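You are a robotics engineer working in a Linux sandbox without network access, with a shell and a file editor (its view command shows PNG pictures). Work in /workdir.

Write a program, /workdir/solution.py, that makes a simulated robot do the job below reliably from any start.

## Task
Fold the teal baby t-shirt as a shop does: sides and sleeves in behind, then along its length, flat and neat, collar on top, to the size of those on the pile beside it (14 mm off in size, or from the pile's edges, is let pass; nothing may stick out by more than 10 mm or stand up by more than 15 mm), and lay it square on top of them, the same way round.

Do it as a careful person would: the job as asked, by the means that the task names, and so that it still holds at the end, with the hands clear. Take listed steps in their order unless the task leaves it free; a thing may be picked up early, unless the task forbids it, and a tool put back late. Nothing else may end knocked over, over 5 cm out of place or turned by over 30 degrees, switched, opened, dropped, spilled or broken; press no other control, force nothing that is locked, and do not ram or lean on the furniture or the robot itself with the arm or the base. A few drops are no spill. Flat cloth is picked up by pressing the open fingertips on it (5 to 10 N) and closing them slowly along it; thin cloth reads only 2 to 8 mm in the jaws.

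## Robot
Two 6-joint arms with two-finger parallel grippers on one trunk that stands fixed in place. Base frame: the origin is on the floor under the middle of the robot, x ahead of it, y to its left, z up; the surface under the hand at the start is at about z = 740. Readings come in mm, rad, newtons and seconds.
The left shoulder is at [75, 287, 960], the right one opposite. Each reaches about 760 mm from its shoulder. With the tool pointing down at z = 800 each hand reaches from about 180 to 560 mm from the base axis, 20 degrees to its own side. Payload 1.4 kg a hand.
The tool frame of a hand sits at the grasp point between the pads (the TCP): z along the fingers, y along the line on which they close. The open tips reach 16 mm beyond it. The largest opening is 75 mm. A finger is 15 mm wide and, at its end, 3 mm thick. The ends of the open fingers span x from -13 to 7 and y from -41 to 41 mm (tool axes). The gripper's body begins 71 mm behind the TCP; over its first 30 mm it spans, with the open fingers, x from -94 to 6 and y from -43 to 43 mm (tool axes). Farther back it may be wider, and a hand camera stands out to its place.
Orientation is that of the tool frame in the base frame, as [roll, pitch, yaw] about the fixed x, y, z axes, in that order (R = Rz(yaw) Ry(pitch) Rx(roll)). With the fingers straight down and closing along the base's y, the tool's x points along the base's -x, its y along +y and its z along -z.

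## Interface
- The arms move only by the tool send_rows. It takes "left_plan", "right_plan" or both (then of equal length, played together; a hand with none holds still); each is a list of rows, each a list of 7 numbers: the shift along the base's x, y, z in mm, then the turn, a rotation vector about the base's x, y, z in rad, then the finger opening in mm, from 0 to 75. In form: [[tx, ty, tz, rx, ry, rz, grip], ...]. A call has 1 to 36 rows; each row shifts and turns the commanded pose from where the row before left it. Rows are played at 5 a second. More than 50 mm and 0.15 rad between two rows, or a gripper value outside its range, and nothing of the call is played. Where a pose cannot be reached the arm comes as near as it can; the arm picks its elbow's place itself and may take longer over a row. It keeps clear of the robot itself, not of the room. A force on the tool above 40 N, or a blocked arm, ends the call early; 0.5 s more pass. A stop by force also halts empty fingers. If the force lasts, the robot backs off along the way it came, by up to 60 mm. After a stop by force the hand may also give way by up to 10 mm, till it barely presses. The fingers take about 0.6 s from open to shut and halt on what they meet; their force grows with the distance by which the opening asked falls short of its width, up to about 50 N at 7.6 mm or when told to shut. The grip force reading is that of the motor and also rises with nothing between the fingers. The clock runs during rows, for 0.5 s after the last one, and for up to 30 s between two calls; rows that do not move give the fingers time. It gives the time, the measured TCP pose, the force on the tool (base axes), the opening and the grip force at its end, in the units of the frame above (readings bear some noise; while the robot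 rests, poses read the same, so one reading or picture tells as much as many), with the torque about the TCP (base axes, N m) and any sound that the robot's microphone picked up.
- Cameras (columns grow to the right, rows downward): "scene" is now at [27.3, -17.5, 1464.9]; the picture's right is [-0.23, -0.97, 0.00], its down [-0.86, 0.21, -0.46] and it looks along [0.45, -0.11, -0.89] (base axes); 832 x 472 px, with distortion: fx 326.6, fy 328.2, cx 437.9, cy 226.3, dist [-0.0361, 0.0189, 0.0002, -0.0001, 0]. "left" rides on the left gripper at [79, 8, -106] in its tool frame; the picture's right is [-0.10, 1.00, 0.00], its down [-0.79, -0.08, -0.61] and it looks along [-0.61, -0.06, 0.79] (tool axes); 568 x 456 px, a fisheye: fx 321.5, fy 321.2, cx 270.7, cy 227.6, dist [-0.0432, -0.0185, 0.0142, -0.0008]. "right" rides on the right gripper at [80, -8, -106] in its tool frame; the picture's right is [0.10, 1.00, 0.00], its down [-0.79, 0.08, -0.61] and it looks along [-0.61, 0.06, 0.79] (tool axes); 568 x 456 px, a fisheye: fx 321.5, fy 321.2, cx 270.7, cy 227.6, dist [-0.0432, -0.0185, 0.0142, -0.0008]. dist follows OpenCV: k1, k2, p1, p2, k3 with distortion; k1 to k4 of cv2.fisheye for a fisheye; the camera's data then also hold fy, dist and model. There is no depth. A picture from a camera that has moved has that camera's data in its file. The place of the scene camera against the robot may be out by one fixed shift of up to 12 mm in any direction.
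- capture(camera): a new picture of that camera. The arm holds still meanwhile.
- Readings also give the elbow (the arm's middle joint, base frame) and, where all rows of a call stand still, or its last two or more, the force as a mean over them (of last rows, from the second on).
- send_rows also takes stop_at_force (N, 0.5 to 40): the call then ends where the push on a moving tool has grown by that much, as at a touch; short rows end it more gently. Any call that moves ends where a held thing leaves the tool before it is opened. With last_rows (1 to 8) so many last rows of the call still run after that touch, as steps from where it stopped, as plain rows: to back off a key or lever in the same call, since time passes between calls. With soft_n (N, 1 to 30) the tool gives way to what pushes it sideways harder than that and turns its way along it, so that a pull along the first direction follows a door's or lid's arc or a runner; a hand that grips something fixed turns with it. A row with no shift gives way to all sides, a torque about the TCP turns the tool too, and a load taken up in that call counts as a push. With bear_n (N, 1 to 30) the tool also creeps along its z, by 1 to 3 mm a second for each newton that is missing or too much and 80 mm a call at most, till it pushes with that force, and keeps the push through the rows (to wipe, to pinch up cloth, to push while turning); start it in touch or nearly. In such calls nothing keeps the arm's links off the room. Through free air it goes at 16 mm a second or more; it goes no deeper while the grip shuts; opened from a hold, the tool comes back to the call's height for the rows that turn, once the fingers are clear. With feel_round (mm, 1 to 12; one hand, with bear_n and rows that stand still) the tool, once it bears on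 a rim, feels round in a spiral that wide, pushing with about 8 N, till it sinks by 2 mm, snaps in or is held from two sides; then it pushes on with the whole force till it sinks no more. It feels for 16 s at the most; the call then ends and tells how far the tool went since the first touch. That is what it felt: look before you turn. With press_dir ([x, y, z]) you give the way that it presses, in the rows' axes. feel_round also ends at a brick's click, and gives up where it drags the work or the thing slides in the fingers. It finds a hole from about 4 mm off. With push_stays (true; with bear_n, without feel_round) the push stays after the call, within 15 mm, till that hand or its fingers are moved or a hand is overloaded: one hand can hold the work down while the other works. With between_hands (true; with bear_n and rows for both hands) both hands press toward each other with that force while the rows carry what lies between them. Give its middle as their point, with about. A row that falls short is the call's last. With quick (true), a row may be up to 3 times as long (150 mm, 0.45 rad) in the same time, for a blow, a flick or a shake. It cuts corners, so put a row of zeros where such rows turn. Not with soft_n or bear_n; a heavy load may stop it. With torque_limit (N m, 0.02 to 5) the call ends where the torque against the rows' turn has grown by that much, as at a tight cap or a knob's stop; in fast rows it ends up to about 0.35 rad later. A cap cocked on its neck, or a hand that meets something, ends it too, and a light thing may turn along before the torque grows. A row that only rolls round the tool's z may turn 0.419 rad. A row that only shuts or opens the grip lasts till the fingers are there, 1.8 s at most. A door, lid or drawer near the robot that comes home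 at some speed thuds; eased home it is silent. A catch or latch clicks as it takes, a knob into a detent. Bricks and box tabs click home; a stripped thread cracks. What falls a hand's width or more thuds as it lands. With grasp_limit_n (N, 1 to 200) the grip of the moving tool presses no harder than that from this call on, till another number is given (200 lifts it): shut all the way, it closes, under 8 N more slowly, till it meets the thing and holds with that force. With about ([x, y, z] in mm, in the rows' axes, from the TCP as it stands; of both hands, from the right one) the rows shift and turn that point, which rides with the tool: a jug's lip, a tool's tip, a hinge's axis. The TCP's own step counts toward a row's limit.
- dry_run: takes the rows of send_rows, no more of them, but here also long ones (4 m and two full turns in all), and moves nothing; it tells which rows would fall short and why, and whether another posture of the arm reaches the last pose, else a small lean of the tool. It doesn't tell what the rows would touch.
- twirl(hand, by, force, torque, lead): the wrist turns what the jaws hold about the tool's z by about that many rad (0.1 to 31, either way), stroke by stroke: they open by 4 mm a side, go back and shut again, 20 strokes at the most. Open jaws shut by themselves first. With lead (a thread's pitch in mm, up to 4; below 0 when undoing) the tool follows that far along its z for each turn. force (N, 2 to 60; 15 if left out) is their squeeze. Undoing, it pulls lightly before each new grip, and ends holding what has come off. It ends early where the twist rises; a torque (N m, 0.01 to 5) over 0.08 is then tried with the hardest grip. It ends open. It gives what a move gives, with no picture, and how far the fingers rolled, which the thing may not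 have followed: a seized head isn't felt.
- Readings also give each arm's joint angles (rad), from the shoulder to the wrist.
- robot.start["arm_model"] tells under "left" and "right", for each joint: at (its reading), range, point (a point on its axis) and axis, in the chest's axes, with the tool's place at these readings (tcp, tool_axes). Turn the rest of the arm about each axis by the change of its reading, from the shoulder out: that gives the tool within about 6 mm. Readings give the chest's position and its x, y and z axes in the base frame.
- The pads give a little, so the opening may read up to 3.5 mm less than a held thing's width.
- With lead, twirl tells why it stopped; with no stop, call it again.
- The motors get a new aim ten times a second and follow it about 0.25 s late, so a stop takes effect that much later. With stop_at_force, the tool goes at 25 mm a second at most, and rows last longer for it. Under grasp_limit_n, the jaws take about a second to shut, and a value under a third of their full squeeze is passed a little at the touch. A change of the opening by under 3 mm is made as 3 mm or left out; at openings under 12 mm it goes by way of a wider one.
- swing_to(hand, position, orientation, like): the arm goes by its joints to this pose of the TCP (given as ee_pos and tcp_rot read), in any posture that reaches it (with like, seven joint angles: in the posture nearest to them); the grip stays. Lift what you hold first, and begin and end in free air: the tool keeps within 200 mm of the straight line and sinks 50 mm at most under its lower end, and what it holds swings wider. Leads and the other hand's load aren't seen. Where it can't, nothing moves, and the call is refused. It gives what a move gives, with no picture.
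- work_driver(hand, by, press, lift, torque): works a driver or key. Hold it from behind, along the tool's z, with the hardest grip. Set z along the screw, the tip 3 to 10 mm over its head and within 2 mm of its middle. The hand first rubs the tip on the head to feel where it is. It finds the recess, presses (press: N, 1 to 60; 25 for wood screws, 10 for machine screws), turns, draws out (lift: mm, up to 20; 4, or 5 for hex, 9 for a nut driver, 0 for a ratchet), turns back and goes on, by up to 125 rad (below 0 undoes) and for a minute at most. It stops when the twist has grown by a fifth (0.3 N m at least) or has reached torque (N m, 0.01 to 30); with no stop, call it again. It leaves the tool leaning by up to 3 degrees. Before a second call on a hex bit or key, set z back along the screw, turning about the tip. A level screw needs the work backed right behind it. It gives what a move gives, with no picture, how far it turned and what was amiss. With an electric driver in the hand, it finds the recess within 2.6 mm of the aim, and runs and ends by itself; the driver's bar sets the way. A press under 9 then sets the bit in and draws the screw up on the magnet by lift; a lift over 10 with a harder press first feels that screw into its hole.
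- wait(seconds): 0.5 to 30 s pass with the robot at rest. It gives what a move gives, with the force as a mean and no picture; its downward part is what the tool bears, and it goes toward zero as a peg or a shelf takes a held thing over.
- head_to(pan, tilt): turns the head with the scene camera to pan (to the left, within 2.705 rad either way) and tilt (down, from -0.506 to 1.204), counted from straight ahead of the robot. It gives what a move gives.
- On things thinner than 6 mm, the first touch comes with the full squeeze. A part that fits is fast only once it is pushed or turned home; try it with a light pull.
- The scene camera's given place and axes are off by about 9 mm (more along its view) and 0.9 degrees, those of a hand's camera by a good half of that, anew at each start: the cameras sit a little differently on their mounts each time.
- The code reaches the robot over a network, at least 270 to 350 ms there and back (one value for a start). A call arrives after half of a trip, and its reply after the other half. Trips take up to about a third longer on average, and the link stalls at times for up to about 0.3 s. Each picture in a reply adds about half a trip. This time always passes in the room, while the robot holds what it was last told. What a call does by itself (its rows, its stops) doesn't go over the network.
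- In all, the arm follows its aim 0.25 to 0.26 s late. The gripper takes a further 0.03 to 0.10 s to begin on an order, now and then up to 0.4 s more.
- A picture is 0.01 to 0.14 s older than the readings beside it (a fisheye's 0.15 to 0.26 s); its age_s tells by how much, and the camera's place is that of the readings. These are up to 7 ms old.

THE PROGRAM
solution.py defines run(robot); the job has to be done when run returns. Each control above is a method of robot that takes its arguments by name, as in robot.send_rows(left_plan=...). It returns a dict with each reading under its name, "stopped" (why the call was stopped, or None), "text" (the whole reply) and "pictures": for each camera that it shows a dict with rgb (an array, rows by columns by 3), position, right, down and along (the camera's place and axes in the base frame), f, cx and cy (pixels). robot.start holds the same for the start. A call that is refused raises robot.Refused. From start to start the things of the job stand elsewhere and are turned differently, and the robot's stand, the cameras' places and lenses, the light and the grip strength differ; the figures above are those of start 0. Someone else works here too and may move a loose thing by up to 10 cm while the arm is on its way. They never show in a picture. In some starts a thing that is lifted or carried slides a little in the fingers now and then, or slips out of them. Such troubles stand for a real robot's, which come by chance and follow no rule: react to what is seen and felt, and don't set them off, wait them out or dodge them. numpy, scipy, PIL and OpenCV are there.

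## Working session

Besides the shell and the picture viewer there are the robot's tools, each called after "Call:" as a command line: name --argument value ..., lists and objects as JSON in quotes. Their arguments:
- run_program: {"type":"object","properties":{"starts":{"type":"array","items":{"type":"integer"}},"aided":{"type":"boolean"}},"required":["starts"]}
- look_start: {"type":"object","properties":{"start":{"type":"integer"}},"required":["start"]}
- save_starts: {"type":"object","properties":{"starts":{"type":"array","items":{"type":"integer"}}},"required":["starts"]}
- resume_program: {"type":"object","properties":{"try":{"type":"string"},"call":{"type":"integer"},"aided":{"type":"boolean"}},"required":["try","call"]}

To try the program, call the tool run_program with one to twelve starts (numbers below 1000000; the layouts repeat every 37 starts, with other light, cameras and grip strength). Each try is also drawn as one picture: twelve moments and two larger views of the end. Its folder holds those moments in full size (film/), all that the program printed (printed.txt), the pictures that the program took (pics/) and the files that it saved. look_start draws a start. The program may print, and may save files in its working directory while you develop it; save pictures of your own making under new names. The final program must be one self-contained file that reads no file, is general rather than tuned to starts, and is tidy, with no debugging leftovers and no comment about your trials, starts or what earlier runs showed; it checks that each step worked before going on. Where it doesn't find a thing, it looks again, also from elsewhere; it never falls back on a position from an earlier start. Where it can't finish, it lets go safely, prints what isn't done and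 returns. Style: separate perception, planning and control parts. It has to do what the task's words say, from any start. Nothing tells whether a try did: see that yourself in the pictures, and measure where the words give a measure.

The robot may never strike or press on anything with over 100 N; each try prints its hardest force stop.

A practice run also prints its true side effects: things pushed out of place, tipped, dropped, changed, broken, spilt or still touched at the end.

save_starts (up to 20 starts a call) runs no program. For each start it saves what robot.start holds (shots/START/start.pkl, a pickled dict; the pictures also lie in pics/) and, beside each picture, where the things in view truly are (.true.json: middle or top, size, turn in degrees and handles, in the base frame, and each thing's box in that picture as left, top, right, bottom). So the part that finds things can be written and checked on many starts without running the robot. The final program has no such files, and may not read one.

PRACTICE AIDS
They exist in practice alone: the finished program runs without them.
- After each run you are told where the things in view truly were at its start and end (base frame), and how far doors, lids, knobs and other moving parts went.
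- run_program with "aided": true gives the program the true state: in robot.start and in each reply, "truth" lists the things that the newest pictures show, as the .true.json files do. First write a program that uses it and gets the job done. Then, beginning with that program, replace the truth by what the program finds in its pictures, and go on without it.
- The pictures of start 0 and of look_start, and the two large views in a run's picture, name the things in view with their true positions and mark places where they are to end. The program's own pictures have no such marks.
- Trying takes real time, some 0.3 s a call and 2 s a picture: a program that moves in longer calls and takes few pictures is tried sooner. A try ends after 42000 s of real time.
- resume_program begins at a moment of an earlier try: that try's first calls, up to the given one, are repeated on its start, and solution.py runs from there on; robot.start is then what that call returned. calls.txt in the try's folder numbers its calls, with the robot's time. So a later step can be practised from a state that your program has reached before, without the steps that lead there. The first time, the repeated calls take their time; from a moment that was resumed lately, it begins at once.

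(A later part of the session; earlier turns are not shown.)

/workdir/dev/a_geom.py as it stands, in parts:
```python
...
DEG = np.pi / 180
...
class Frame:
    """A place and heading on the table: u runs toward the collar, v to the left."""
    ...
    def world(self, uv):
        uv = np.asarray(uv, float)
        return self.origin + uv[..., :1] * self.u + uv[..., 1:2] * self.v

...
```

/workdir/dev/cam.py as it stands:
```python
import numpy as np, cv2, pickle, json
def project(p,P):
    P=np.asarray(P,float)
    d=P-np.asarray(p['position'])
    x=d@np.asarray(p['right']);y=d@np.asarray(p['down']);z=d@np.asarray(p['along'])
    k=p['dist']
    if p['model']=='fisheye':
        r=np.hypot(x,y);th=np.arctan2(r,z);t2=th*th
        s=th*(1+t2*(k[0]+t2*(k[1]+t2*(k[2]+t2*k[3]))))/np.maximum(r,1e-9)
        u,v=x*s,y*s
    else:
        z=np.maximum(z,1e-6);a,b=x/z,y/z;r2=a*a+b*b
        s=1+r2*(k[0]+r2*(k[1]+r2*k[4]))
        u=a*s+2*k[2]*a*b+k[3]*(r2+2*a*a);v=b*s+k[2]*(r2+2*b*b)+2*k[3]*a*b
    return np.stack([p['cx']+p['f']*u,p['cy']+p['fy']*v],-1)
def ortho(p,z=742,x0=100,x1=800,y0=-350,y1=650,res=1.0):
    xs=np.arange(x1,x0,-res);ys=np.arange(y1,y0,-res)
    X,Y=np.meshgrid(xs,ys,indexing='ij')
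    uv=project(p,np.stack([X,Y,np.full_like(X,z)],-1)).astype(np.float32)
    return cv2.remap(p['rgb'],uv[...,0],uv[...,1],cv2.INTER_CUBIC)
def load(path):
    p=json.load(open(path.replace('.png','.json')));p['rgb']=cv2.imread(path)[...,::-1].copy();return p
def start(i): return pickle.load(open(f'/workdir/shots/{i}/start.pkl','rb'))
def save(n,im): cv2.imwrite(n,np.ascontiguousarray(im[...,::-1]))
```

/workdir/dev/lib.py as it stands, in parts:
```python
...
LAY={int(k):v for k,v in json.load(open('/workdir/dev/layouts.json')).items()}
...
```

```bash
cd /workdir/dev; cat e_ctl.py z_dbg.py j_job.py
```

```text
# ----------------------------------------------------------------------------------------------------- control

class Arms:
    """Plays paths of poses. bias: where a hand reads itself to be, less where its fingertips really are."""

    def __init__(self, robot):
        self.robot, self.reading = robot, robot.start
        self.aim = {h: self.pose(h) for h in HANDS}
        self.bias = {h: UP.copy() for h in HANDS}
        self.room = Room(900, -600)
        DBG.arms = self  # DEV

    def pose(self, hand):
        axes = Rotation.from_euler("xyz", self.reading[hand + "_tcp_rot"]).as_matrix()
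        return Pose(self.reading[hand + "_ee_pos"] + axes @ TIP, tool_angles(axes), min(75.0, self.opening(hand)))

    def opening(self, hand):
        return float(self.reading[hand + "_opening"])

    def plan(self, moves, step=45.0, hover=0.0):
        return DBG.spare(self.room, plan_moves(self.room, moves, step, hover, self.aim))  # DEV
        return plan_moves(self.room, moves, step, hover, self.aim)

    def route(self, goals, starts=None):
        """Free paths to these poses, clear of the room and of the other arm."""
        paths = self.plan({h: Move((starts or self.aim)[h], goal, roam=45.0) for h, goal in goals.items()})
        return {h: path[1:] for h, path in paths.items()}

    def play(self, paths, **options):
        """True if all rows were played; otherwise the aims are set to where the hands are."""
        dense = {h: [self.aim[h]] for h in paths}
        for k in range(max(len(path) for path in paths.values())):
            goals = {h: path[min(k, len(path) - 1)] for h, path in paths.items()}
            count = max(len(line(dense[h][-1], goal, 47.0)) for h, goal in goals.items())
            for h, goal in goals.items():
                dense[h] += line(dense[h][-1], goal, 47.0, count)
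        rows = {h: [[*(b.tcp - a.tcp), *turn_between(a.axes, b.axes), float(np.clip(b.grip, 0, 75))]
                    for a, b in zip(path, path[1:])] for h, path in dense.items()}
        for first in range(0, len(next(iter(rows.values()))), 36):
            plans = {h + "_plan": np.array(r[first:first + 36]).tolist() for h, r in rows.items()}
            self.reading = self.robot.send_rows(**plans, **options)
            for h, path in dense.items():
                self.aim[h] = path[min(first + 36, len(path) - 1)]
            DBG.call(self, dense, options)  # DEV
            if self.reading["stopped"] or "out of reach" in self.reading["text"]:
                for h in paths:
                    self.aim[h] = self.pose(h).moved(grip=self.aim[h].grip)
                return False
        return True

    def move(self, paths):
        if not self.play(paths):
            raise Again("a hand was stopped on its way")

    def bear(self, paths, force):
        """Plays the paths with the fingertips pressing down."""
        played = self.play(paths, bear_n=force, press_dir=[0, 0, -1])
        for h in paths:
            self.aim[h] = self.aim[h].moved((self.pose(h).tip[2] - 6 * played - self.aim[h].tip[2]) * UP)
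        return played

    def park(self, hands=HANDS, rise=0.0):
        lifted = {h: self.aim[h].moved(rise * UP) for h in hands}
        way = self.route({h: PARK[h] for h in hands}, lifted)
        self.move({h: [lifted[h]] * (rise > 0) + way[h] for h in hands})

    def back_off(self):
        """Opens the hands where they are and takes them out of the way."""
        low = [h for h in HANDS if self.aim[h].tip[2] < TABLE_Z + 150]
        self.play({h: [self.aim[h].moved(6 * UP, max(self.aim[h].grip, 24))] * 3 for h in HANDS})
        if low:
            self.play({h: line(self.aim[h], self.aim[h].moved(45 * UP), 15) for h in low})
        self.play(self.route(PARK))

    def hover(self, poses, height):
        way = self.route({h: p.moved(self.bias[h] + (height + 22) * UP) for h, p in poses.items()})
        self.move({h: way[h] + [p.moved(self.bias[h] + height * UP)] * 2 for h, p in poses.items()})

    def lower(self, poses, heights):
        self.move({h: [p.moved(self.bias[h] + z * UP) for z in heights] for h, p in poses.items()})

    def touch(self, hand):
        """Feels down for the surface and gives the height at which the hand reads it."""
        start = self.aim[hand]
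        for _ in range(2):
            self.play({hand: line(self.aim[hand], start.moved(-29 * UP), 1.5)}, stop_at_force=12)
            if start.tip[2] - self.aim[hand].tip[2] > 3:
                break
        return self.pose(hand).tip[2]

    def pinch(self, grabs):
        """Presses the open fingertips on the cloth and closes them along it."""
        paths = {}
        for h, grab in grabs.items():
            poses = [p.moved(self.bias[h]) for p in grab.closing()]
            paths[h] = poses[:1] * 4 + poses[1:] + [poses[-1].moved(0.3 * grab.inward)]
        if not self.bear(paths, grab.cloth.force):
            self.bear({h: [path[-1]] * 4 for h, path in paths.items()}, grab.cloth.force)
        for h, grab in grabs.items():
            self.bias[h][2] = self.pose(h).tip[2] - TABLE_Z - grab.cloth.thick

    def carry(self, paths):
        """Moves held cloth. If a hold is lost before most of the way is done, the cloth is laid back."""
        if self.play({h: path[1:] + path[-1:] for h, path in paths.items()}):
            if all(self.opening(h) > 0.5 for h in paths):
                return
        hand, path = next(iter(paths.items()))
        done = int(np.argmin([np.linalg.norm(p.tip - self.aim[hand].tip) for p in path]))
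        DBG.p('CARRY STOPPED', done, len(path))  # DEV
        if done > 0.7 * len(path):
            self.play({h: path[done:] for h, path in paths.items()})
            return
        self.play({h: path[done::-1] for h, path in paths.items()})
        raise Again("the cloth slipped out of the fingers")

    def release(self, grabs, opening, out):
        steps = {h: release_moves(grab, self.aim[h], opening, out) for h, grab in grabs.items()}
        away = self.plan({h: move for h, (_, move) in steps.items()}, 14)
        way = self.route({h: PARK[h] for h in grabs}, {h: away[h][-1] for h in grabs})
        if not self.play({h: steps[h][0] + away[h][1:] + way[h] for h in grabs}):
            self.back_off()

    def press_along(self, hand, start, goal, force):
        """Sets both fingertips on the cloth and takes it along from one pose to the other."""
        path = self.plan({hand: pressing_track(start, goal)}, 12, 40)[hand]
        way = self.route({hand: path[0].moved(50 * UP)})[hand]
        self.move({hand: way + [path[0].moved(z * UP) for z in (30, 15, 5)]})
        self.bear({hand: path[:1] * 5 + path[1:] + path[-1:]}, force)

    def press_on(self, hand, shift, turn, force):
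        """Takes the pressed cloth on by a little more; the soft arm trails its aim."""
        tip = self.pose(hand).tip + level(shift + LAG * unit(shift) * min(np.linalg.norm(shift) / 4, 1))
        goal = Pose([*tip[:2], self.aim[hand].tip[2]], self.aim[hand].angles + [turn, 0, 0], self.aim[hand].grip)
        self.bear({hand: line(self.aim[hand], goal, 10, 2) + [goal]}, force)


LAG = 6.0


class Dbg:
    def __init__(s):
        s.f = open('log.txt', 'w'); s.t0 = time.time(); s.n = 0; s.arms = None; s.tag = ''; s.calls = 0
    def p(s, *a):
        print(*[np.round(x, 1) if isinstance(x, (np.ndarray, float)) else x for x in a], file=s.f, flush=True)
    def begin(s, robot):
        if 'VARY' in globals(): VARY(robot)
    def call(s, arms, paths, options):
        r = arms.reading
        out = '  t%.1f w%.0f n%d %s' % (r['time_s'], time.time() - s.t0, max(map(len, paths.values())), ','.join(options)[:4])
        for h in paths:
            m = arms.pose(h); a = arms.aim[h]
            out += ' |%s tip %s err %s r%s F %s op %.1f' % (h[0], m.tip.round(0), (m.tip - a.tip).round(1), (turn_between(a.axes, m.axes) / DEG).round(0), np.round(r[h + '_force']), arms.opening(h))
        stop = r['stopped'] or ''
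        print(out.replace('. ', ' ').replace('.]', ']').replace('  ', ' '), 'touch' if 'as much as was asked' in stop else stop and 'STOP ' + stop, file=s.f, flush=True)
        extra = [l for l in r['text'].split('\n') if 'reach' in l]
        if extra: s.p('   REACH', str(extra)[:300])
    def spare(s, room, paths):
        a = room.spare({h: (np.array([q.tip for q in p]), np.array([q.angles for q in p])) for h, p in paths.items()})
        i, j = np.unravel_index(a.argmin(), a.shape)
        names = [h[0] + n for h in paths for n in ('Reach', 'Furn', 'Table', 'Body', 'Fold')] + ['AA', 'AA', 'HH']
        if a.min() < 1: s.p('   SPARE', round(a.min()), names[i], '%d/%d' % (j, a.shape[1]), s.tag)
        return paths
    def snap(s, robot, cam):
        import pickle
        r = robot.capture(camera=cam); s.n += 1
        with open('snap_%02d_%s_%s.pkl' % (s.n, s.tag, cam), 'wb') as f:
            pickle.dump(dict(pic=r['pictures'][cam], truth=r.get('truth'), reading={k: v for k, v in (s.arms.reading if s.arms else {}).items() if k not in ('pictures', 'text', 'truth')}), f)
        t = {x['name'].split()[x['name'].startswith('folded')]: x for x in r.get('truth') or []}
        s.last = t.get('teal')
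        if cam == 'scene' and 'teal' in t and 'yellow' in t:
            s.p('   TRUE', s.tag, str([t['teal'].get(k) for k in ('centre', 'top_z', 'neck')]).replace('.0', ''), 'pile', str(t['yellow']['centre'][:2] + [t['yellow']['yaw'] + 90]).replace('.0', ''))
        return r
    def look(s, job, tag, cam='scene'):
        s.tag = tag; s.snap(job.arms.robot, cam)
    def pinched(s, job, grabs, attempt):
        for h, g in grabs.items():
            s.p('PINCH', h, attempt, job.arms.opening(h), 'yaw', round(g.yaw / DEG), 'lean', round(g.lean / DEG), 'open', g.opening)
            if job.arms.opening(h) < g.cloth.holds or g.cloth is not SINGLE: s.look(job, 'shut', h)
    def end(s, job):
        arms, P = job.arms, job.pile
        if not job.arms.robot.start.get('truth'): return
        p = Pose(at_height(P.origin - 60 * P.v - 390 * heading(66 * DEG), 90), [66 * DEG, 32 * DEG, 0], 75)
        p.tip[0] = max(p.tip[0], 260)
        path = arms.plan({'right': Move(arms.aim['right'], p, free_goal=(.2, .2, .2), roam=45)})
        if arms.room.spare({'right': (np.array([q.tip for q in path['right']]), np.array([q.angles for q in path['right']]))}).min() > 0:
            arms.play({'right': path['right'][1:]}); s.look(job, 'side', 'right')


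DBG = Dbg()


# ----------------------------------------------------------------------------------------------------- the job

class Job:
    """frame: where the shirt lies. shape: its outline in that frame when it was last seen whole."""

    def __init__(self, robot):
        self.arms, self.eyes = Arms(robot), Eyes(robot)
        self.frame, self.shape = Frame((0, 0), 0), SHIRT
        self.crease = CREASE.copy()
        self.pile = self.size = None

    def steps(self):
        return [("finding the shirt", self.survey),
                ("folding in the left side", lambda: self.fold_side("left")),
                ("folding in the right side", lambda: self.fold_side("right")),
                ("folding the shirt along its length", self.fold_length),
                ("turning the shirt the right way round", self.turn_round),
                ("laying the shirt on the pile", self.lay_on_pile),
                ("patting the shirt flat and square", self.finish)]

    def attempt(self, step):
        for tries_left in (2, 1, 0):
            try:
                return step()
            except Again as reason:
                DBG.p('AGAIN', reason)  # DEV
                if not tries_left:
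                    raise Trouble(reason) from reason
                self.arms.back_off()

    # Looking

    def locate(self, height=4):
        """Finds the shirt as it was last left, wherever it now lies."""
        DBG.tag = 'locate'  # DEV
        patch = self.eyes.shirt(height)
        fit = place_shape(self.shape, patch, self.frame.angle)
        DBG.p('locate', self.frame.local(fit.frame.origin), fit.frame.angle / DEG, round(100 * fit.share))  # DEV
        if fit.share < 0.6:
            raise Trouble("the shirt does not lie as it should")
        self.frame, self.shape = fit.frame, fit.frame.local(patch.outline)
        return patch

    def follow(self, height, unchanged, guess=None, reach=25):
        """Follows the shirt by that part of its rim which has kept its shape, while the arms hide some of it."""
        patch, guess = self.eyes.shirt(height), guess or self.frame
        fit = match(self.shape, patch.rim(unchanged(*guess.local(patch.points).T)), guess, reach, 0.14)
        DBG.p('follow', DBG.tag, self.frame.local(fit.frame.origin), (fit.frame.angle - self.frame.angle) / DEG, round(100 * fit.share))  # DEV
        self.frame = fit.frame if fit.share > 0.6 else guess
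        return patch

    def check_unmoved(self, height):
        fit = match(self.shape, self.eyes.shirt(height).rim(), self.frame, 25, 0.14)
        if fit.share < 0.5 or np.linalg.norm(fit.frame.origin - self.frame.origin) > 12:
            raise Again("the shirt has moved")

    def offset_seen(self, hand, sight, shape, spot, height):
        """Where the hand's camera sees a spot of the shirt, less where it is taken to be; None if it is unsure."""
        bias = self.arms.bias[hand]
        fit = seen_from_hand(*sight, height + bias[2], shape, Frame(self.frame.origin + bias[:2], self.frame.angle))
        offset = fit.frame.world(self.frame.local(spot)) - spot
        DBG.p('   align', hand, offset, 'turn', (fit.frame.angle - self.frame.angle) / DEG, 'share', round(fit.share * 100), 'scale', round(fit.scale * 100), 'z', bias[2])  # DEV
        return offset if fit.share > 0.6 else None

    def sight(self, hand):
        DBG.tag = 'hover'  # DEV
        pose = self.arms.pose(hand)
        return self.eyes.hand_view(hand, pose), pose.tip

    def survey(self):
        """Finds the shirt and the table, and ties the scene camera to the arms by a look from the left hand."""
        arms = self.arms
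        arms.park()
        DBG.tag = 'start'  # DEV
        self.frame, edges = self.eyes.survey()
        arms.room = Room(edges[0] - 25, edges[1])
        spot = self.frame.world([205, 150])
        wish = Pose(at_height(spot, 25), [self.frame.angle + 10 * DEG, -10 * DEG, 0], 40)
        stance = arms.plan({"left": pressing_track(wish, wish)}, hover=35)["left"][0]
        arms.hover({"left": stance}, 5)
        offset = self.offset_seen("left", self.sight("left"), SHIRT, spot, 3)
        self.check_unmoved(3)
        if offset is None:
            raise Again("the hand's camera does not find the shirt")
        self.eyes.shift[:2] += offset
        arms.room = Room(*(edges + offset))
        DBG.p('shift', self.eyes.shift, 'room', edges + offset)  # DEV
        arms.park(["left"], 20)

    # Taking hold

    def take(self, grabs, shape):
        """Each hand finds its spot with its own camera, feels for the table and pinches until the jaws read cloth."""
        arms, cloth = self.arms, next(iter(grabs.values())).cloth
        stances = {h: grab.closing()[0] for h, grab in grabs.items()}
        arms.hover(stances, cloth.hover - cloth.thick)
        sights = {h: self.sight(h) for h in grabs}

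        def align(hand):
            if cloth is PACKET:  # DEV
                self.offset_seen(hand, sights[hand], shape, grabs[hand].spot, cloth.rim_height); return 0  # DEV
            offset = self.offset_seen(hand, sights[hand], shape, grabs[hand].spot, cloth.rim_height)
            if offset is None or np.linalg.norm(offset - arms.bias[hand][:2]) > 25:
                return None
            change, arms.bias[hand][:2] = np.linalg.norm(offset - arms.bias[hand][:2]), offset
            return change

        if None in [align(h) for h in grabs]:
            self.check_unmoved(cloth.rim_height)
        arms.lower(stances, (cloth.hover - cloth.thick - 2, cloth.hover - cloth.thick - 6, 9))
        empty = grabs
        for attempt in range(3):
            if attempt:
                for grab in empty.values():
                    grab.bite_deeper()
                stances = {h: grab.closing()[0] for h, grab in empty.items()}
                arms.move({h: [arms.aim[h].moved(9 * UP, 12)] for h in empty})
                arms.lower(stances, (cloth.hover - 8, cloth.hover - 8, 9))
            for h in empty:
                arms.bias[h][2] = arms.touch(h) - stances[h].tip[2]
            astray = {h: stances[h] for h in empty if not attempt and (align(h) or 0) > 3}
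            if astray:
                arms.move({h: [arms.aim[h].moved(7 * UP)] + [p.moved(arms.bias[h] + z * UP) for z in (7, 4, 1)]
                           for h, p in astray.items()})
            arms.pinch(empty)
            DBG.pinched(self, empty, attempt)  # DEV
            empty = {h: grab for h, grab in empty.items() if not cloth.holds * (1 - 0.15 * attempt) <= arms.opening(h) < 18}
            if not empty:
                return
        raise Again("the fingers get no hold of the cloth")

    # Folding

    def fold_side(self, side):
        arms, k = self.arms, SIDE[side]
        self.locate()

        def other_side(u, v):
            return k * v < 45

        loose = self.crease + [5, 8]
        paths = arms.plan(side_moves(side, self.frame, loose, arms.bias), 28, 45)
        grabs = {h: Grab(self.frame.world(uv), -k * self.frame.v, paths[h][0].angles, self.frame.world(SHIRT), SINGLE)
                 for h, (uv, _) in side_holds(side).items()}
        self.take(grabs, SHIRT)
        DBG.tag = 'pinched'  # DEV
        self.follow(4, other_side)
        arms.carry(arms.plan(side_moves(side, self.frame, loose, arms.bias, arms.aim), 24))
        DBG.tag = 'held'  # DEV
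        excess = self.follow(4, other_side).crease(self.frame, side) - self.crease
        DBG.p('HELD', side, 'wish', self.crease, 'excess', excess, [arms.opening(h) for h in grabs])  # DEV
        arms.play(arms.plan(tightening_moves(side, self.frame, excess, arms.aim), 10))
        arms.release(grabs, 22, 22)
        DBG.tag = 'folded'  # DEV
        patch = self.follow(4, other_side)
        shape, crease = self.frame.local(patch.outline), patch.crease(self.frame, side)
        DBG.p('FOLDED', side, crease, 'max', (k * shape[:, 1]).max())  # DEV
        if (k * shape[:, 1]).max() > 110 or np.isnan(crease).any():
            raise Again("the side has not stayed folded")
        self.shape, self.crease = shape, np.clip(2 * CREASE - crease, CREASE - 8, CREASE + 10)

    def slide(self, spot, shift, turn=0.0):
        """Two fingertips press on the cloth at this spot and take it along."""
        arms, hand = self.arms, "left"
        start = Pose(at_height(spot, 4) + arms.bias[hand], [self.frame.angle, 0, 0], 72)
        if abs(turn) > 1:
            start = Pose(start.tip, [-0.5 - turn / 2, 0, 0], start.grip)
        goal = Pose(start.tip + level(shift + LAG * unit(shift)), start.angles + [1.055 * turn, 0, 0], start.grip)
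        arms.press_along(hand, start, goal, 4)
        arms.park([hand], 45)
        self.frame = Frame(Frame(spot + shift, turn).world(self.frame.origin - spot), self.frame.angle + turn)

    def fold_length(self):
        arms = self.arms
        patch = self.locate()
        x, y = self.frame.world([SHOULDER_HOLD, 0])
        too_far = x - 545 + 0.4 * abs(y)
        if too_far > 10:
            overhang = arms.room.near - self.frame.origin[0] + too_far
            self.slide(self.frame.world([max(75, overhang + 40), 0]),
                       -np.array([too_far, np.clip(y, -0.25 * too_far, 0.25 * too_far)]))
            patch = self.locate()
        frame = self.frame = match(STRIP, patch.rim(), self.frame, 20, 0.1).frame
        self.shape = frame.local(patch.outline)
        holds = {h: np.array([SHOULDER_HOLD, SIDE[h] * (np.nan_to_num(patch.crease(frame, h)[1], nan=CREASE[1]) - 22)])
                 for h in HANDS}
        paths = arms.plan(shoulder_stances(frame, holds, arms.bias))
        grabs = {h: Grab(frame.world(holds[h]), -SIDE[h] * frame.v, paths[h][0].angles, patch.outline, DOUBLE) for h in HANDS}
        self.take(grabs, self.shape)
        drawn = max(max(arms.room.near + 45, 278) - frame.origin[0], 15)
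        arms.carry(arms.plan(shoulder_lifts(frame, arms.aim, drawn), 30))
        DBG.look(self, 'lifted', 'left'); DBG.look(self, 'lifted', 'right')  # DEV
        DBG.tag = 'drawn'  # DEV
        self.follow(4, lambda u, v: u < 130, Frame(frame.world([drawn, 0]), frame.angle), 50)
        arms.carry(arms.plan(shoulder_moves(self.frame, holds, arms.bias, arms.aim), 32, 20))
        DBG.look(self, 'laidover')  # DEV
        arms.release(grabs, 26, 22)
        self.frame = Frame(self.frame.origin, self.frame.angle - np.pi)
        self.find_packet()
        if abs(self.size - PILE_SIZE).max() > 35:
            raise (Again if self.size[0] > 320 else Trouble)("the shirt has not come out at the size of the pile")

    # Stacking

    def find_packet(self, support=0.0):
        DBG.tag = 'packet'  # DEV
        patch = self.eyes.shirt(support + 12)
        self.frame, self.size = patch.box(self.frame.angle)
        self.shape = self.frame.local(patch.outline)
        DBG.p('PACKET', self.frame.origin, self.frame.angle / DEG, self.size)  # DEV
        return patch

    def turn_round(self):
        """Turns the folded shirt the way the pile lies, at a place where both hands can get at its sides."""
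        DBG.tag = 'pile'  # DEV
        pile = self.pile = self.eyes.pile()
        goal = Frame([np.clip(pile.origin[0], max(340, self.arms.room.near + 135), 420), pile.origin[1] - 290], 0.6 * pile.angle)
        for _ in range(3):
            self.find_packet()
            turn = (goal.angle - self.frame.angle + np.pi) % (2 * np.pi) - np.pi
            if abs(turn) < 12 * DEG and np.linalg.norm(goal.origin - self.frame.origin) < 35:
                return
            self.slide(self.frame.origin, goal.origin - self.frame.origin, turn)
            self.frame = goal
        raise Trouble("the folded shirt does not turn under the fingers")

    def lay_on_pile(self):
        arms = self.arms
        patch = self.find_packet()
        packet, pile = self.frame, self.pile
        holds = {h: np.array([EDGE_HOLD[0], SIDE[h] * (self.size[1] / 2 - EDGE_HOLD[1])]) for h in HANDS}
        bias = {h: arms.bias[h].copy() for h in HANDS}
        paths = arms.plan(carrying_tracks(packet, holds, pile, bias), 36, 30)
        grabs = {h: Grab(packet.world(holds[h]), -SIDE[h] * packet.v, paths[h][0].angles, patch.outline, PACKET)
                 for h in HANDS}
        self.take(grabs, self.shape)
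        DBG.look(self, 'scooped')  # DEV
        paths = {h: [arms.aim[h]] + [p.moved(arms.bias[h] - bias[h]) for p in path[1:]] for h, path in paths.items()}
        half = len(paths['left']) // 2  # DEV
        arms.carry({h: p[:half] for h, p in paths.items()}); DBG.look(self, 'air'); DBG.look(self, 'air', 'left'); paths = {h: p[half - 1:] for h, p in paths.items()}  # DEV
        arms.carry(paths)
        self.straighten({h: path[-3:] for h, path in paths.items()})
        for grab in grabs.values():
            grab.sense *= -1
        arms.release(grabs, 24, 30)

    def straighten(self, descents):
        """Looks at the shirt while it is still held, and if need be raises it and lays it down anew."""
        for _ in range(2):
            DBG.tag = 'laid'  # DEV
            frame, size = self.eyes.shirt(PILE_TOP + 12).box(self.pile.angle)
            shift, turn = self.pile.origin - frame.origin, self.pile.angle - frame.angle
            DBG.p('LAID', self.pile.local(frame.origin), -turn / DEG, size)  # DEV
            if np.linalg.norm(shift) < 5:
                return
            lifts = {h: path[-2::-1] for h, path in descents.items()}
            descents = {h: [p.moved(level(shift)) for p in path] for h, path in descents.items()}
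            if not self.arms.play({h: lifts[h] + path + path[-1:] for h, path in descents.items()}):
                return

    def finish(self):
        arms, hand = self.arms, "left"
        self.frame = self.pile
        self.find_packet(PILE_TOP)
        DBG.p('RESULT', self.pile.local(self.frame.origin), (self.frame.angle - self.pile.angle) / DEG, self.size)  # DEV
        if np.linalg.norm(self.frame.origin - self.pile.origin) > 50:
            raise Trouble("the shirt does not lie on the pile")
        for uv in ((-55, -35), (-55, 35), (35, 35), (35, -35)):
            pose = Pose(at_height(self.frame.world(uv), PILE_TOP + 10) + arms.bias[hand], [self.frame.angle, 0, 0], 50)
            arms.press_along(hand, pose, pose, 6)
            arms.move({hand: [arms.aim[hand].moved(z * UP) for z in (25, 50)]})
            DBG.look(self, 'pat')  # DEV
        arms.park([hand])
        self.find_packet(PILE_TOP)
        seen = self.pile.local(self.frame.world(self.shape))
        off = max(abs(np.append(seen.max(0), -seen.min(0)) - np.tile(PILE_SIZE / 2, 2)).max(), abs(self.size - PILE_SIZE).max())
        DBG.p('FINAL', self.pile.local(self.frame.origin), (self.frame.angle - self.pile.angle) / DEG, self.size, 'off', off)  # DEV
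        DBG.end(self)  # DEV
        if off > 14:
            raise Trouble(f"it lies on the pile, but is {off:.0f} mm off the pile's size or edges")


def run(robot):
    DBG.begin(robot)  # DEV
    job = Job(robot)
    steps = job.steps()
    for done, (_, step) in enumerate(steps):
        try:
            job.attempt(step)
        except (Trouble, robot.Refused) as reason:
            DBG.p('GIVE UP', reason)  # DEV
            job.arms.back_off()
            print(f"Not done: {', '.join(name for name, _ in steps[done:])} ({reason}).")
            return
        except Exception:  # DEV
            import traceback; DBG.p(traceback.format_exc()); print('crashed'); return  # DEV
    print("The shirt is folded and lies on the pile.")
```

```bash
cd /workdir/dev; cat x_turn.py x_res.py fake.py mk.sh all.sh lg.sh v.py lib.py
```

```text
def spin(job, goal, radius, over, back, force=4, hitch=0.0, loops=1):
    arms, hand, K = job.arms, 'left', job.frame
    turn = (goal.angle - K.angle + np.pi) % (2 * np.pi) - np.pi
    if 'SENSE' in globals() and np.sign(turn) != SENSE: turn += SENSE * 2 * np.pi
    s = np.linspace(0, 1, 49)[:, None]; k = np.sign(turn); whole = turn + k * over * DEG
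    a = K.world([hitch, 0]); d = goal.world([hitch, 0]) - a; out = np.array([1.0, -0.3]) / 1.044; side = k * np.array([out[1], -out[0]])
    xy = a + s * d + radius * ((1 - np.cos(2 * np.pi * loops * s)) * out + np.sin(2 * np.pi * loops * s) * side)
    way = [at_height(p, 4) + arms.bias[hand] for p in xy]
    angles = (-0.6 - whole / 2 + s * whole) * [1, 0, 0]
    path = arms.plan({hand: Track(way, angles, [(0.4, 0, 0), (0, 0.3, 0)], 72)}, 14, 40)[hand]
    DBG.p('spin', len(path), path[0].angles / DEG, path[-1].angles / DEG)
    route = arms.route({hand: path[0].moved(50 * UP)})[hand]
    arms.move({hand: route + [path[0].moved(z * UP) for z in (30, 15, 5)]})
    end = Pose(path[-1].tip, path[-1].angles - [k * back * DEG, 0, 0], 72)
    arms.bear({hand: path[:1] * 5 + path[1:] + line(path[-1], end) + [end]}, force)
    DBG.look(job, 'spun', hand)
    arms.park([hand], 45)
    job.frame = goal; job.find_packet()
    t = DBG.last; c = np.array(t['corners'])[:, :2]; DBG.p('corners', job.frame.local(c).round().tolist())


def inspect(job, K, height=0):
    p = Pose(at_height(K.origin - 20 * K.u, 125 + height), [K.angle * .5, 12 * DEG, 0], 75)
    job.arms.move(job.arms.route({'left': p})); DBG.look(job, 'top', 'left')


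def pat(job, uv, yaw, opening, force, support=0, tilt=0.0):
    arms, hand = job.arms, 'left'
    pose = Pose(at_height(job.frame.world(uv), support + 12) + arms.bias[hand], [job.frame.angle + yaw * DEG, 0, tilt * DEG], opening)
    way = arms.route({hand: pose.moved(40 * UP)})[hand]
    arms.move({hand: way + [pose.moved(z * UP) for z in (20, 5)]})
    arms.bear({hand: [pose] * 6}, force)
    z = arms.pose(hand).tip[2]
    arms.move({hand: [arms.aim[hand].moved(z * UP) for z in (25, 50)]})
    DBG.p('PAT', uv, yaw, opening, force, tilt, 'z', z); DBG.look(job, 'pat')


def side(job, K, support=0):
    p = Pose(at_height(K.origin - 330 * heading(K.angle + 82 * DEG), 70 + support), [K.angle + 82 * DEG, 32 * DEG, 0], 75)
    p.tip[1] = max(p.tip[1], job.arms.room.right + 90)
    job.arms.move(job.arms.route({'right': p})); DBG.look(job, 'side', 'right')


def run(robot):
    job = Job(robot); job.arms.aim = {h: PARK[h].moved() for h in HANDS}
    job.eyes.shift = np.array([-12.6, 6.1, 2.8]); job.arms.room = Room(729, -305); job.frame = Frame((393, 22), -.17)
    try:
        job.find_packet(); side(job, job.frame)
        for v in (41, -41): pat(job, (-50, v), 0, 41, 6)
        DBG.look(job, 'side', 'right')
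        for v in (41, -41): pat(job, (-70, v), 0, 50, 6)
        DBG.look(job, 'side', 'right')
        for v in (28, -28): pat(job, (-70, v), 0, 30, 15)
        DBG.look(job, 'side', 'right')
        for v in (-75, -25, 25): pat(job, (-62, v), 0, 0, 12, tilt=-62)
        DBG.look(job, 'side', 'right')
        job.arms.park(); job.find_packet(); DBG.p('corners', job.frame.local(np.array(DBG.last['corners'])[:, :2]).round().tolist())
    except Exception as e:
        import traceback
        DBG.p(traceback.format_exc()); print('failed', repr(e))
"""Kinematic stand-in with crude cloth and pictures: checks row limits, reach, and that the program runs through."""
from lib import *
import sys
Rot=Rotation
class Refused(Exception): pass
def cloud(shape):
    lo=shape.min(0);m=np.zeros((np.ptp(shape,axis=0)+2).astype(int)[::-1],np.uint8);cv2.fillPoly(m,[np.round(shape-lo).astype(np.int32)],1)
    return np.argwhere(m)[:,::-1]+lo
class Fake:
    Refused=Refused
    def __init__(s,i):
        s.start=start(i);s.l=l=LAY[i]
        s.start['truth']=json.load(open(f'/workdir/shots/{i}/pics/000_scene.true.json'))['things']
        s.r=dict(s.start); s.t=0
        s.p={h:np.array(s.r[h+'_ee_pos']) for h in HANDS};s.R={h:Rot.from_euler('xyz',s.r[h+'_tcp_rot']) for h in s.p};s.g={h:75 for h in s.p}
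        s.c=Frame(l['hem'],l['ang']).world(cloud(SHIRT));s.y=Frame(l['pile'],l['pang']).world(cloud(FOLDED));s.hold={};s.z=3;s.folds=0;s.worst=(99,)
        s.room=Room(l['pivot'][0]+337,l['pivot'][1]+75);s.calls=0;s.hook=None
    def tip(s,h): return s.p[h]+s.R[h].as_matrix()@TIP
    def out(s):
        r=dict(s.r);r['time_s']=s.t;r['text']='';r['stopped']=None;s.calls+=1
        for h in s.p: r[h+'_ee_pos']=s.p[h]+[0,0,max(742-s.tip(h)[2],0)];r[h+'_tcp_rot']=s.R[h].as_euler('xyz');r[h+'_opening']=max(s.g[h],5 if h in s.hold else 0);r[h+'_force']=[0,0,0]
        if s.hook: s.hook(s)
        return r
    def cloth(s,was):
        for h in HANDS:
            t=s.tip(h)
            if s.g[h]<1 and h not in s.hold and t[2]<800 and np.linalg.norm(s.c-t[:2],axis=1).min()<10: s.hold[h]=dict(at=t[:2].copy(),high=False,yaw=tool_angles(s.R[h].as_matrix())[0])
        for h,k in s.hold.items(): k['high']|=s.tip(h)[2]>770
        low=[h for h,k in s.hold.items() if not k['high'] and np.linalg.norm(s.tip(h)[:2]-was[h][:2])>.5 and abs(s.tip(h)[2]-was[h][2])<6]
        if False:
            d=np.mean([s.tip(h)[:2]-was[h][:2] for h in low],0);s.c+=d
            for k in s.hold.values(): k['at']+=d
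        if s.folds==2 and len(s.hold)==2:
            t=np.mean([s.tip(h) for h in HANDS],0);a=np.mean([k['at'] for k in s.hold.values()],0);u=unit(s.c.mean(0)-a);H=t[2]-740
            d=(a-t[:2])@u+H*H/260
            if d>0 and H<128: 
                s.c-=d*u
                for k in s.hold.values(): k['at']-=d*u
        if s.folds==3 and 'left' in s.hold:
            k=s.hold['left'];n=heading(s.l['pang']+np.pi/2)
            if k['high'] and 'e' not in k: e=s.c-k['at']+n*22;k['e']=e-2*(e@n)[:,None]*n;s.z=52
            if 'e' in k and s.g['left']<1: s.c=s.tip('left')[:2]+k['e']
        elif len(s.hold)==2 and max(s.g.values())<1 and all(k['high'] and s.tip(h)[2]<772 for h,k in s.hold.items()):
            k=s.hold['left'];c=k.setdefault('c0',s.c)
            a=np.mean([k['at'] for k in s.hold.values()],0);b=np.mean([s.tip(h)[:2] for h in HANDS],0)
            n=unit(b-a);d=(c-(a+b)/2)@n+3.5;s.c=c-2*np.minimum(d,0)[:,None]*n+(d<0)[:,None]*7*n*np.minimum(-d/15,1)[:,None]
        done=[h for h in s.hold if s.g[h]>8]
        if done:
            s.folds+=s.hold[done[0]]['high']
            for h in done: del s.hold[h]
    def send_rows(s,left_plan=None,right_plan=None,**k):
        q=3 if k.get('quick') else 1
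        if left_plan and right_plan: assert len(left_plan)==len(right_plan)
        n=len(left_plan or right_plan);assert 1<=n<=36
        for j in range(n):
            was={h:s.tip(h) for h in HANDS}
            for h,pl in(('left',left_plan),('right',right_plan)):
                if pl is None: continue
                r=pl[j];assert np.linalg.norm(r[:3])<=50*q and np.linalg.norm(r[3:6])<=.15*q and 0<=r[6]<=75,(h,r)
                s.p[h]=s.p[h]+r[:3];s.R[h]=Rot.from_rotvec(r[3:6])*s.R[h];s.g[h]=r[6]
            if k.get('stop_at_force') and any(pl and s.tip(h)[2]<742 for h,pl in(('left',left_plan),('right',right_plan))):
                s.t+=j*.2+.85;return dict(s.out(),stopped='touch')
            s.cloth(was)
            a=s.room.spare({h:(s.tip(h)[None],tool_angles(s.R[h].as_matrix())[None]) for h in HANDS})[:,0]
            names=[h[0]+m for h in HANDS for m in('Reach','Furn','Table','Body','Fold')]+['AA','AA','HH']
            s.worst=min(s.worst,(round(a.min()),names[a.argmin()],round(s.t),j))
        if k.get('bear_n'):
            for h,pl in(('left',left_plan),('right',right_plan)):
                if pl and abs(s.g[h]-56)<.1:
                    d=np.sum(pl,0);t=s.tip(h)[:2];s.c=Frame(t-6*unit(d[:2]),d[5]).world(s.c-t+d[:2])
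            for h,pl in(('left',left_plan),('right',right_plan)):
                if pl: s.p[h][2]+=736-s.tip(h)[2]+abs(s.R[h].as_matrix()[2,1])*s.g[h]/2
        s.t+=n*.2+.85;return s.out()
    def head_to(s,**k): s.t+=1.5;return s.out()
    def wait(s,seconds): s.t+=seconds;return s.out()
    def capture(s,camera):
        s.t+=.4;p=dict(s.start['pictures'][camera]);p['dist']=np.zeros(5)
        if camera=='scene':
            a=np.array([np.cos(.2)*np.cos(1.05),np.sin(.2)*np.cos(1.05),-np.sin(1.05)]);r=np.array([np.sin(.2),-np.cos(.2),0]);p.update(along=a,right=r,down=np.cross(a,r),position=np.array([28,0,1465.]))
        else:
            R=s.R[camera].as_matrix();k=SIDE[camera]
            p.update(position=s.p[camera]+R@[79,8*k,-106],right=R@[-.1*k,.995,0],down=R@[-.79,-.08*k,-.61],along=R@[-.61,-.06*k,.79])
        H,W=p['rgb'].shape[:2];u,v=np.meshgrid((np.arange(W)-p['cx'])/p['f'],(np.arange(H)-p['cy'])/p['fy'])
        if camera!='scene': r=np.hypot(u,v)+1e-9;u,v=u*np.tan(r)/r,v*np.tan(r)/r
        d=p['along']+u[...,None]*p['right']+v[...,None]*p['down'];im=np.full((H,W,3),120,np.uint8)
        def hit(z): return p['position'][:2]+d[...,:2]*((740+z-p['position'][2])/np.minimum(d[...,2],-1e-3))[...,None]
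        x=hit(0);im[(x[...,0]<s.room.far)&(x[...,1]>s.room.right)&(x[...,1]<s.room.right+750)]=(135,100,72)
        for pts,z,c in((s.y,32,(140,118,48)),(s.c,s.z,(30,80,80))):
            m=np.zeros((1400,1400),np.uint8);q=np.round(pts+[0,500]).astype(int).clip(0,1399);m[q[:,1],q[:,0]]=1;m=cv2.morphologyEx(m,cv2.MORPH_CLOSE,np.ones((3,3),np.uint8))
            im[cv2.remap(m,(hit(z)+[0,500]).astype(np.float32),None,cv2.INTER_NEAREST)>0]=c
        if camera=='scene': im[hit(122)[...,0]<157]=35
        else:
            for k in(1,-1): cv2.fillPoly(im,[np.round(project(p,s.p[camera]+np.array([(x,k*(s.g[camera]/2+y),z) for x,y,z in[(6,0,11),(6,2.5,11),(6,25,-55),(-8,0,-50)]])@R.T)).astype(np.int32)],(50,50,50))
        p['rgb']=im
        return dict(pictures={camera:p},truth=s.start['truth'],stopped=None,text='')
if __name__=='__main__':
    for i in sys.argv[1:]:
        os.makedirs('/tmp/fk/'+i,exist_ok=True);os.chdir('/tmp/fk/'+i);os.system('rm -f snap*')
        g={};exec(compile(open('/workdir/solution.py').read(),'/workdir/solution.py','exec'),g);f=Fake(int(i));t0=time.process_time();g['run'](f)
        P=Frame(f.l['pile'],f.l['pang']);q=P.local(f.c)
        print(i,'t %.0f cpu %.0f'%(f.t,time.process_time()-t0),'worst',f.worst,'box',q.min(0).round(),q.max(0).round(),flush=True)
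#!/bin/bash
cd /workdir/dev; cat "$@" > ../solution.py; python3 -m py_compile ../solution.py && echo built; date
#!/bin/bash
cd /workdir/dev
(python3 fake.py $(seq 0 2 36) > /tmp/fa.txt 2>&1 &  python3 fake.py $(seq 1 2 35) > /tmp/fb.txt 2>&1; wait)
cat /tmp/fa.txt /tmp/fb.txt | grep -v "^The shirt is" | awk '/worst/{ if (substr($7,2)+0<1) printf "%s %s%s%s; ",$1,$7,$8,$9; next} {print}'; echo
for i in $(seq 0 36); do grep -h SPARE /tmp/fk/$i/log.txt | awk -v i=$i '$2<-1{printf "%s:%s %s %s %s; ",i,$2,$3,$4,$5}'; done; echo
#!/bin/bash
# lg.sh RUN START [pattern]
grep -E "${3:-HELD|FOLDED|PINCH|PACKET|PILE|SHOVED|ROLL|LAID|RESULT|FINAL|AGAIN|GIVE UP|STOP|REACH|Error}" /workdir/runs/$1_start$2/log.txt | sed -E 's/^ +//; s/\. /  /g; s/ +/ /g' | cut -c1-${W:-150}
from lib import *
import sys
ims=[]
for spec in sys.argv[2:]:
    run,s,pat=spec.split(':')
    for p in pat.split(','):
        for f in snaps(run,int(s),p): ims.append(near(f,r=55 if 'scene' in f or 'side' in f else 150,size=int(sys.argv[1])))
n=1400//int(sys.argv[1])
mosaic([ims[i:i+n] for i in range(0,len(ims),n)])
import os
for f in ('a_geom.py','b_see.py','c_kin.py'): exec(open('/workdir/dev/'+f).read())
from show import *
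LAY={int(k):v for k,v in json.load(open('/workdir/dev/layouts.json')).items()}
np.set_printoptions(precision=1,suppress=True,linewidth=200)
def rpose(r,h):
    ax=Rotation.from_euler('xyz',r[h+'_tcp_rot']).as_matrix();return Pose(r[h+'_ee_pos']+ax@TIP,tool_angles(ax),r[h+'_opening'])
def tv_im(tv,polys=(),pts=()):
    im=np.ascontiguousarray(gam(tv.rgb.clip(0,255)))
    for p,c in polys: cv2.polylines(im,[np.round((p-tv.low)*16).astype(np.int32)],True,c,1,cv2.LINE_AA,4)
    for p,c in pts:
        for q in np.atleast_2d(p): cv2.circle(im,tuple(int(v) for v in np.round(q-tv.low)),1,c,-1)
    return np.ascontiguousarray(im.transpose(1,0,2)[::-1,::-1])
```

```bash
cd /workdir/dev; cat show.py | head -60; python3 -c "
from lib import *
for i in range(37):
    l=LAY[i];print(i,'hem',np.round(l['hem']).astype(int).tolist(),round(l['ang']/DEG),'pile',np.round(l['pile'][:2]).astype(int).tolist(),round(l['pang']/DEG),'far',round(l['pivot'][0]+337),'right',round(l['pivot'][1]+75),'dR',round(np.linalg.norm(Frame(l['pile'],l['pang']).world([12,-54])-[60,-300])))
"; ls /workdir/runs | tr '\n' ' ' | tail -c 900; ./lg.sh 020 11 'locate|follow|align|HELD|FOLDED|PINCH|AGAIN|GIVE|STOP|REACH|SPARE|TRUE'
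```

```text
"""show.py RUN PATTERN [starts] : mosaics of snapshots"""
import sys,glob
from cam import *
def snaps(run,s,pat): return sorted(glob.glob(f'/workdir/runs/{run}_start{s}/snap_*{pat}*.pkl'))
def L(f): return pickle.load(open(f,'rb'))
def teal(x):
    for t in x.get('truth') or []:
        if 'teal' in t['name']: return t
def gam(im,g=.75): return (255*(im/255.)**g).astype(np.uint8)
def lab(im,t):
    im=np.ascontiguousarray(im);cv2.putText(im,t,(3,14),0,.5,(255,255,255),1,cv2.LINE_AA);return im
def top(f,w=300,h=420,res=1.2,c=None,z=745):
    x=L(f);c=c if c is not None else teal(x)['centre']
    return lab(gam(ortho(x['pic'],z,c[0]-h/2-10,c[0]+h/2-10,c[1]-w/2,c[1]+w/2,res)),f.split('start',1)[1].replace('/snap','')[:-10])
def hand(f,crop=(90,400,110,470),s=1):
    im=L(f)['pic']['rgb'][::-1,::-1][crop[0]:crop[1],crop[2]:crop[3]]
    return lab(gam(cv2.resize(im,None,fx=s,fy=s,interpolation=cv2.INTER_AREA)),f.split('start',1)[1].replace('/snap','')[:-4])
def mosaic(rows,name='/workdir/dev/m.png'):
    H=[max(i.shape[0] for i in r) for r in rows if r];rows=[r for r in rows if r];W=max(sum(i.shape[1] for i in r) for r in rows)
    M=np.zeros((sum(H),W,3),np.uint8);y=0
    for r,h in zip(rows,H):
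        x=0
        for i in r: M[y:y+i.shape[0],x:x+i.shape[1]]=i;x+=i.shape[1]
        y+=h
    save(name,M)
def near(f,c=None,r=80,size=256):
    x=L(f);t=teal(x);c=np.array(c if c is not None else t['centre'],float);px=project(x['pic'],c[None])[0].astype(int)
    im=np.pad(x['pic']['rgb'],((r,r),(r,r),(0,0)))[px[1]:px[1]+2*r,px[0]:px[0]+2*r]
    if 'scene' not in f: im=im[::-1,::-1]
    return lab(gam(cv2.resize(im,(size,size),interpolation=cv2.INTER_CUBIC)),f.split('start',1)[1].replace('/snap','')[:-4]+(' %d'%t['top_z'] if t else ''))
0 hem [270, -34] -1 pile [490, 307] -7 far 728 right -299 dR 703
1 hem [194, 34] 1 pile [379, 389] -26 far 678 right -199 dR 705
2 hem [180, -58] 2 pile [388, 292] 22 far 628 right -299 dR 654
3 hem [234, 14] -2 pile [378, 339] -4 far 678 right -249 dR 669
4 hem [214, -29] 7 pile [350, 312] 16 far 678 right -249 dR 646
5 hem [351, 112] -3 pile [511, 472] 12 far 778 right -149 dR 863
6 hem [242, 43] -1 pile [418, 396] 32 far 678 right -199 dR 767
7 hem [255, 42] 3 pile [384, 423] -2 far 678 right -199 dR 747
8 hem [228, 50] 0 pile [362, 410] 3 far 678 right -199 dR 729
9 hem [180, -12] 5 pile [413, 352] 28 far 628 right -249 dR 723
10 hem [236, 56] -2 pile [335, 402] 15 far 678 right -199 dR 719
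11 hem [182, -14] -3 pile [304, 364] -14 far 628 right -249 dR 655
12 hem [284, 32] 4 pile [349, 367] 22 far 678 right -199 dR 699
13 hem [280, 8] -6 pile [383, 371] 2 far 678 right -249 dR 703
14 hem [279, -80] 7 pile [468, 322] 11 far 728 right -299 dR 715
15 hem [274, -50] -4 pile [485, 287] 7 far 728 right -299 dR 695
16 hem [283, 74] 3 pile [492, 455] -19 far 728 right -149 dR 819
17 hem [238, 15] -6 pile [362, 353] 24 far 678 right -249 dR 695
18 hem [242, 24] 7 pile [336, 426] -7 far 678 right -199 dR 728
19 hem [253, 46] 3 pile [332, 422] 0 far 678 right -199 dR 726
20 hem [314, 28] 0 pile [435, 351] 12 far 778 right -199 dR 721
21 hem [254, -67] 5 pile [354, 328] 6 far 678 right -299 dR 654
22 hem [198, -82] 4 pile [381, 300] -20 far 628 right -299 dR 629
23 hem [351, 62] -5 pile [439, 404] -10 far 778 right -199 dR 753
24 hem [306, 116] -5 pile [457, 469] 6 far 778 right -149 dR 828
25 hem [328, -8] -1 pile [399, 333] 20 far 728 right -249 dR 693
26 hem [262, 36] 2 pile [371, 417] 14 far 678 right -199 dR 747
27 hem [180, -70] 5 pile [291, 287] 4 far 628 right -299 dR 588
28 hem [221, 2] -1 pile [345, 346] -2 far 628 right -249 dR 661
29 hem [234, -4] -1 pile [434, 357] -6 far 678 right -249 dR 712
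30 hem [340, 52] -4 pile [549, 410] -5 far 778 right -199 dR 822
31 hem [214, -70] 6 pile [426, 323] -4 far 678 right -299 dR 680
32 hem [207, -6] 3 pile [378, 338] 22 far 678 right -249 dR 688
33 hem [275, -102] 1 pile [376, 248] 6 far 728 right -349 dR 597
34 hem [273, -78] 5 pile [402, 294] 15 far 678 right -299 dR 657
35 hem [178, -40] -2 pile [311, 286] -24 far 628 right -299 dR 583
36 hem [272, 48] 0 pile [430, 385] 4 far 678 right -199 dR 740
09_start11 009_start12 009_start14 009_start2 009_start23 009_start24 009_start3 009_start30 009_start6 009_start9 010_start0 010_start1 010_start11 010_start12 010_start14 010_start17 010_start2 010_start23 010_start24 010_start3 010_start30 010_start6 011_start0 011_start1 011_start11 011_start12 011_start14 011_start2 011_start23 011_start24 011_start3 011_start30 011_start6 011_start9 012_start0 012_start1 012_start11 012_start12 012_start14 012_start2 012_start23 012_start24 012_start3 012_start30 012_start6 012_start9 013_start0 013_start14 013_start20 013_start24 013_start3 013_start30 013_start33 013_start5 014_start12 015_start12 016_start12 017_start12 018_start12 019_start12 020_start0 020_start1 020_start11 020_start12 020_start16 020_start23 020_start25 020_start31 020_start35 020_start5 020_start8 020_start9 021_start0 022_start0 023_start0 024_start0 025_start0 026_start0 TRUE start [[364, -22, 742], 749, [524, -30, 742]] pile [304, 364, -14]
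align left [ 9.3 23.3] turn -0.9 share 99 scale 99 z 1.0
TRUE hover [[364, -22, 742], 749, [524, -30, 742]] pile [304, 364, -14]
TRUE locate [[364, -22, 742], 749, [524, -30, 742]] pile [304, 364, -14]
locate [ 7.3 24 ] -3.6 87
align left [-2 -0.8] turn -2.3 share 93 scale 96 z 1.0
align right [ -3.1 -20.3] turn -7.2 share 89 scale 96 z 1.0
align left [-2.1 -0.8] turn -2.4 share 94 scale 96 z 1.4
align right [ -4.9 -20.7] turn -7.2 share 91 scale 96 z 7.2
PINCH left 0 2.5 yaw 16 lean -1 open 26.0
PINCH right 0 3.0 yaw 19 lean -7 open 30.0
TRUE pinched [[359, -16, 742], 753, [520, -24, 742]] pile [304, 364, -14]
follow pinched [-5.6 6.5] -0.0 100
TRUE held [[355, -42, 745], 771, [515, -20, 742]] pile [304, 364, -14]
follow held [-3.8 -5.9] 1.6 100
HELD left wish [77 80.] excess [-9.2 -6.3] [2.3, 2.9]
TRUE folded [[354, -43, 744], 764, [515, -20, 742]] pile [304, 364, -14]
follow folded [-0.2 -0.4] 0.1 100
FOLDED left [69.8 73.8] max 74.8
TRUE locate [[354, -43, 744], 764, [515, -20, 742]] pile [304, 364, -14]
locate [-0.2 -0.1] -1.9 100
align right [-13.4 -2.6] turn 3.9 share 73 scale 104 z 5.5
align left [10.5 -3.4] turn -0.1 share 56 scale 96 z 0.3
align right [-3.1 -4.8] turn 0.3 share 83 scale 104 z -0.9
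align left [10.3 -3.5] turn -1.3 share 68 scale 96 z 12.3
PINCH right 0 1.5 yaw -19 lean 37 open 26.0
PINCH left 0 2.7 yaw 43 lean -26 open 42.0
follow pinched [-12.2 -19.4] -2.3 100
SPARE -15 AA 0/21 pinched
REACH ["left hand out of reach, approached as far as the arm can: row 7 (row 7: the arm would meet the robot's body; short by 6.0 mm and 0.087 rad)"]
CARRY STOPPED 7 21
AGAIN the cloth slipped out of the fingers
SPARE -17 AA 1/21 pinched
TRUE locate [[339, -73, 745], 768, [498, -65, 742]] pile [304, 364, -14]
locate [-3.5 0.6] -6.2 56
GIVE UP the shirt does not lie as it should
```

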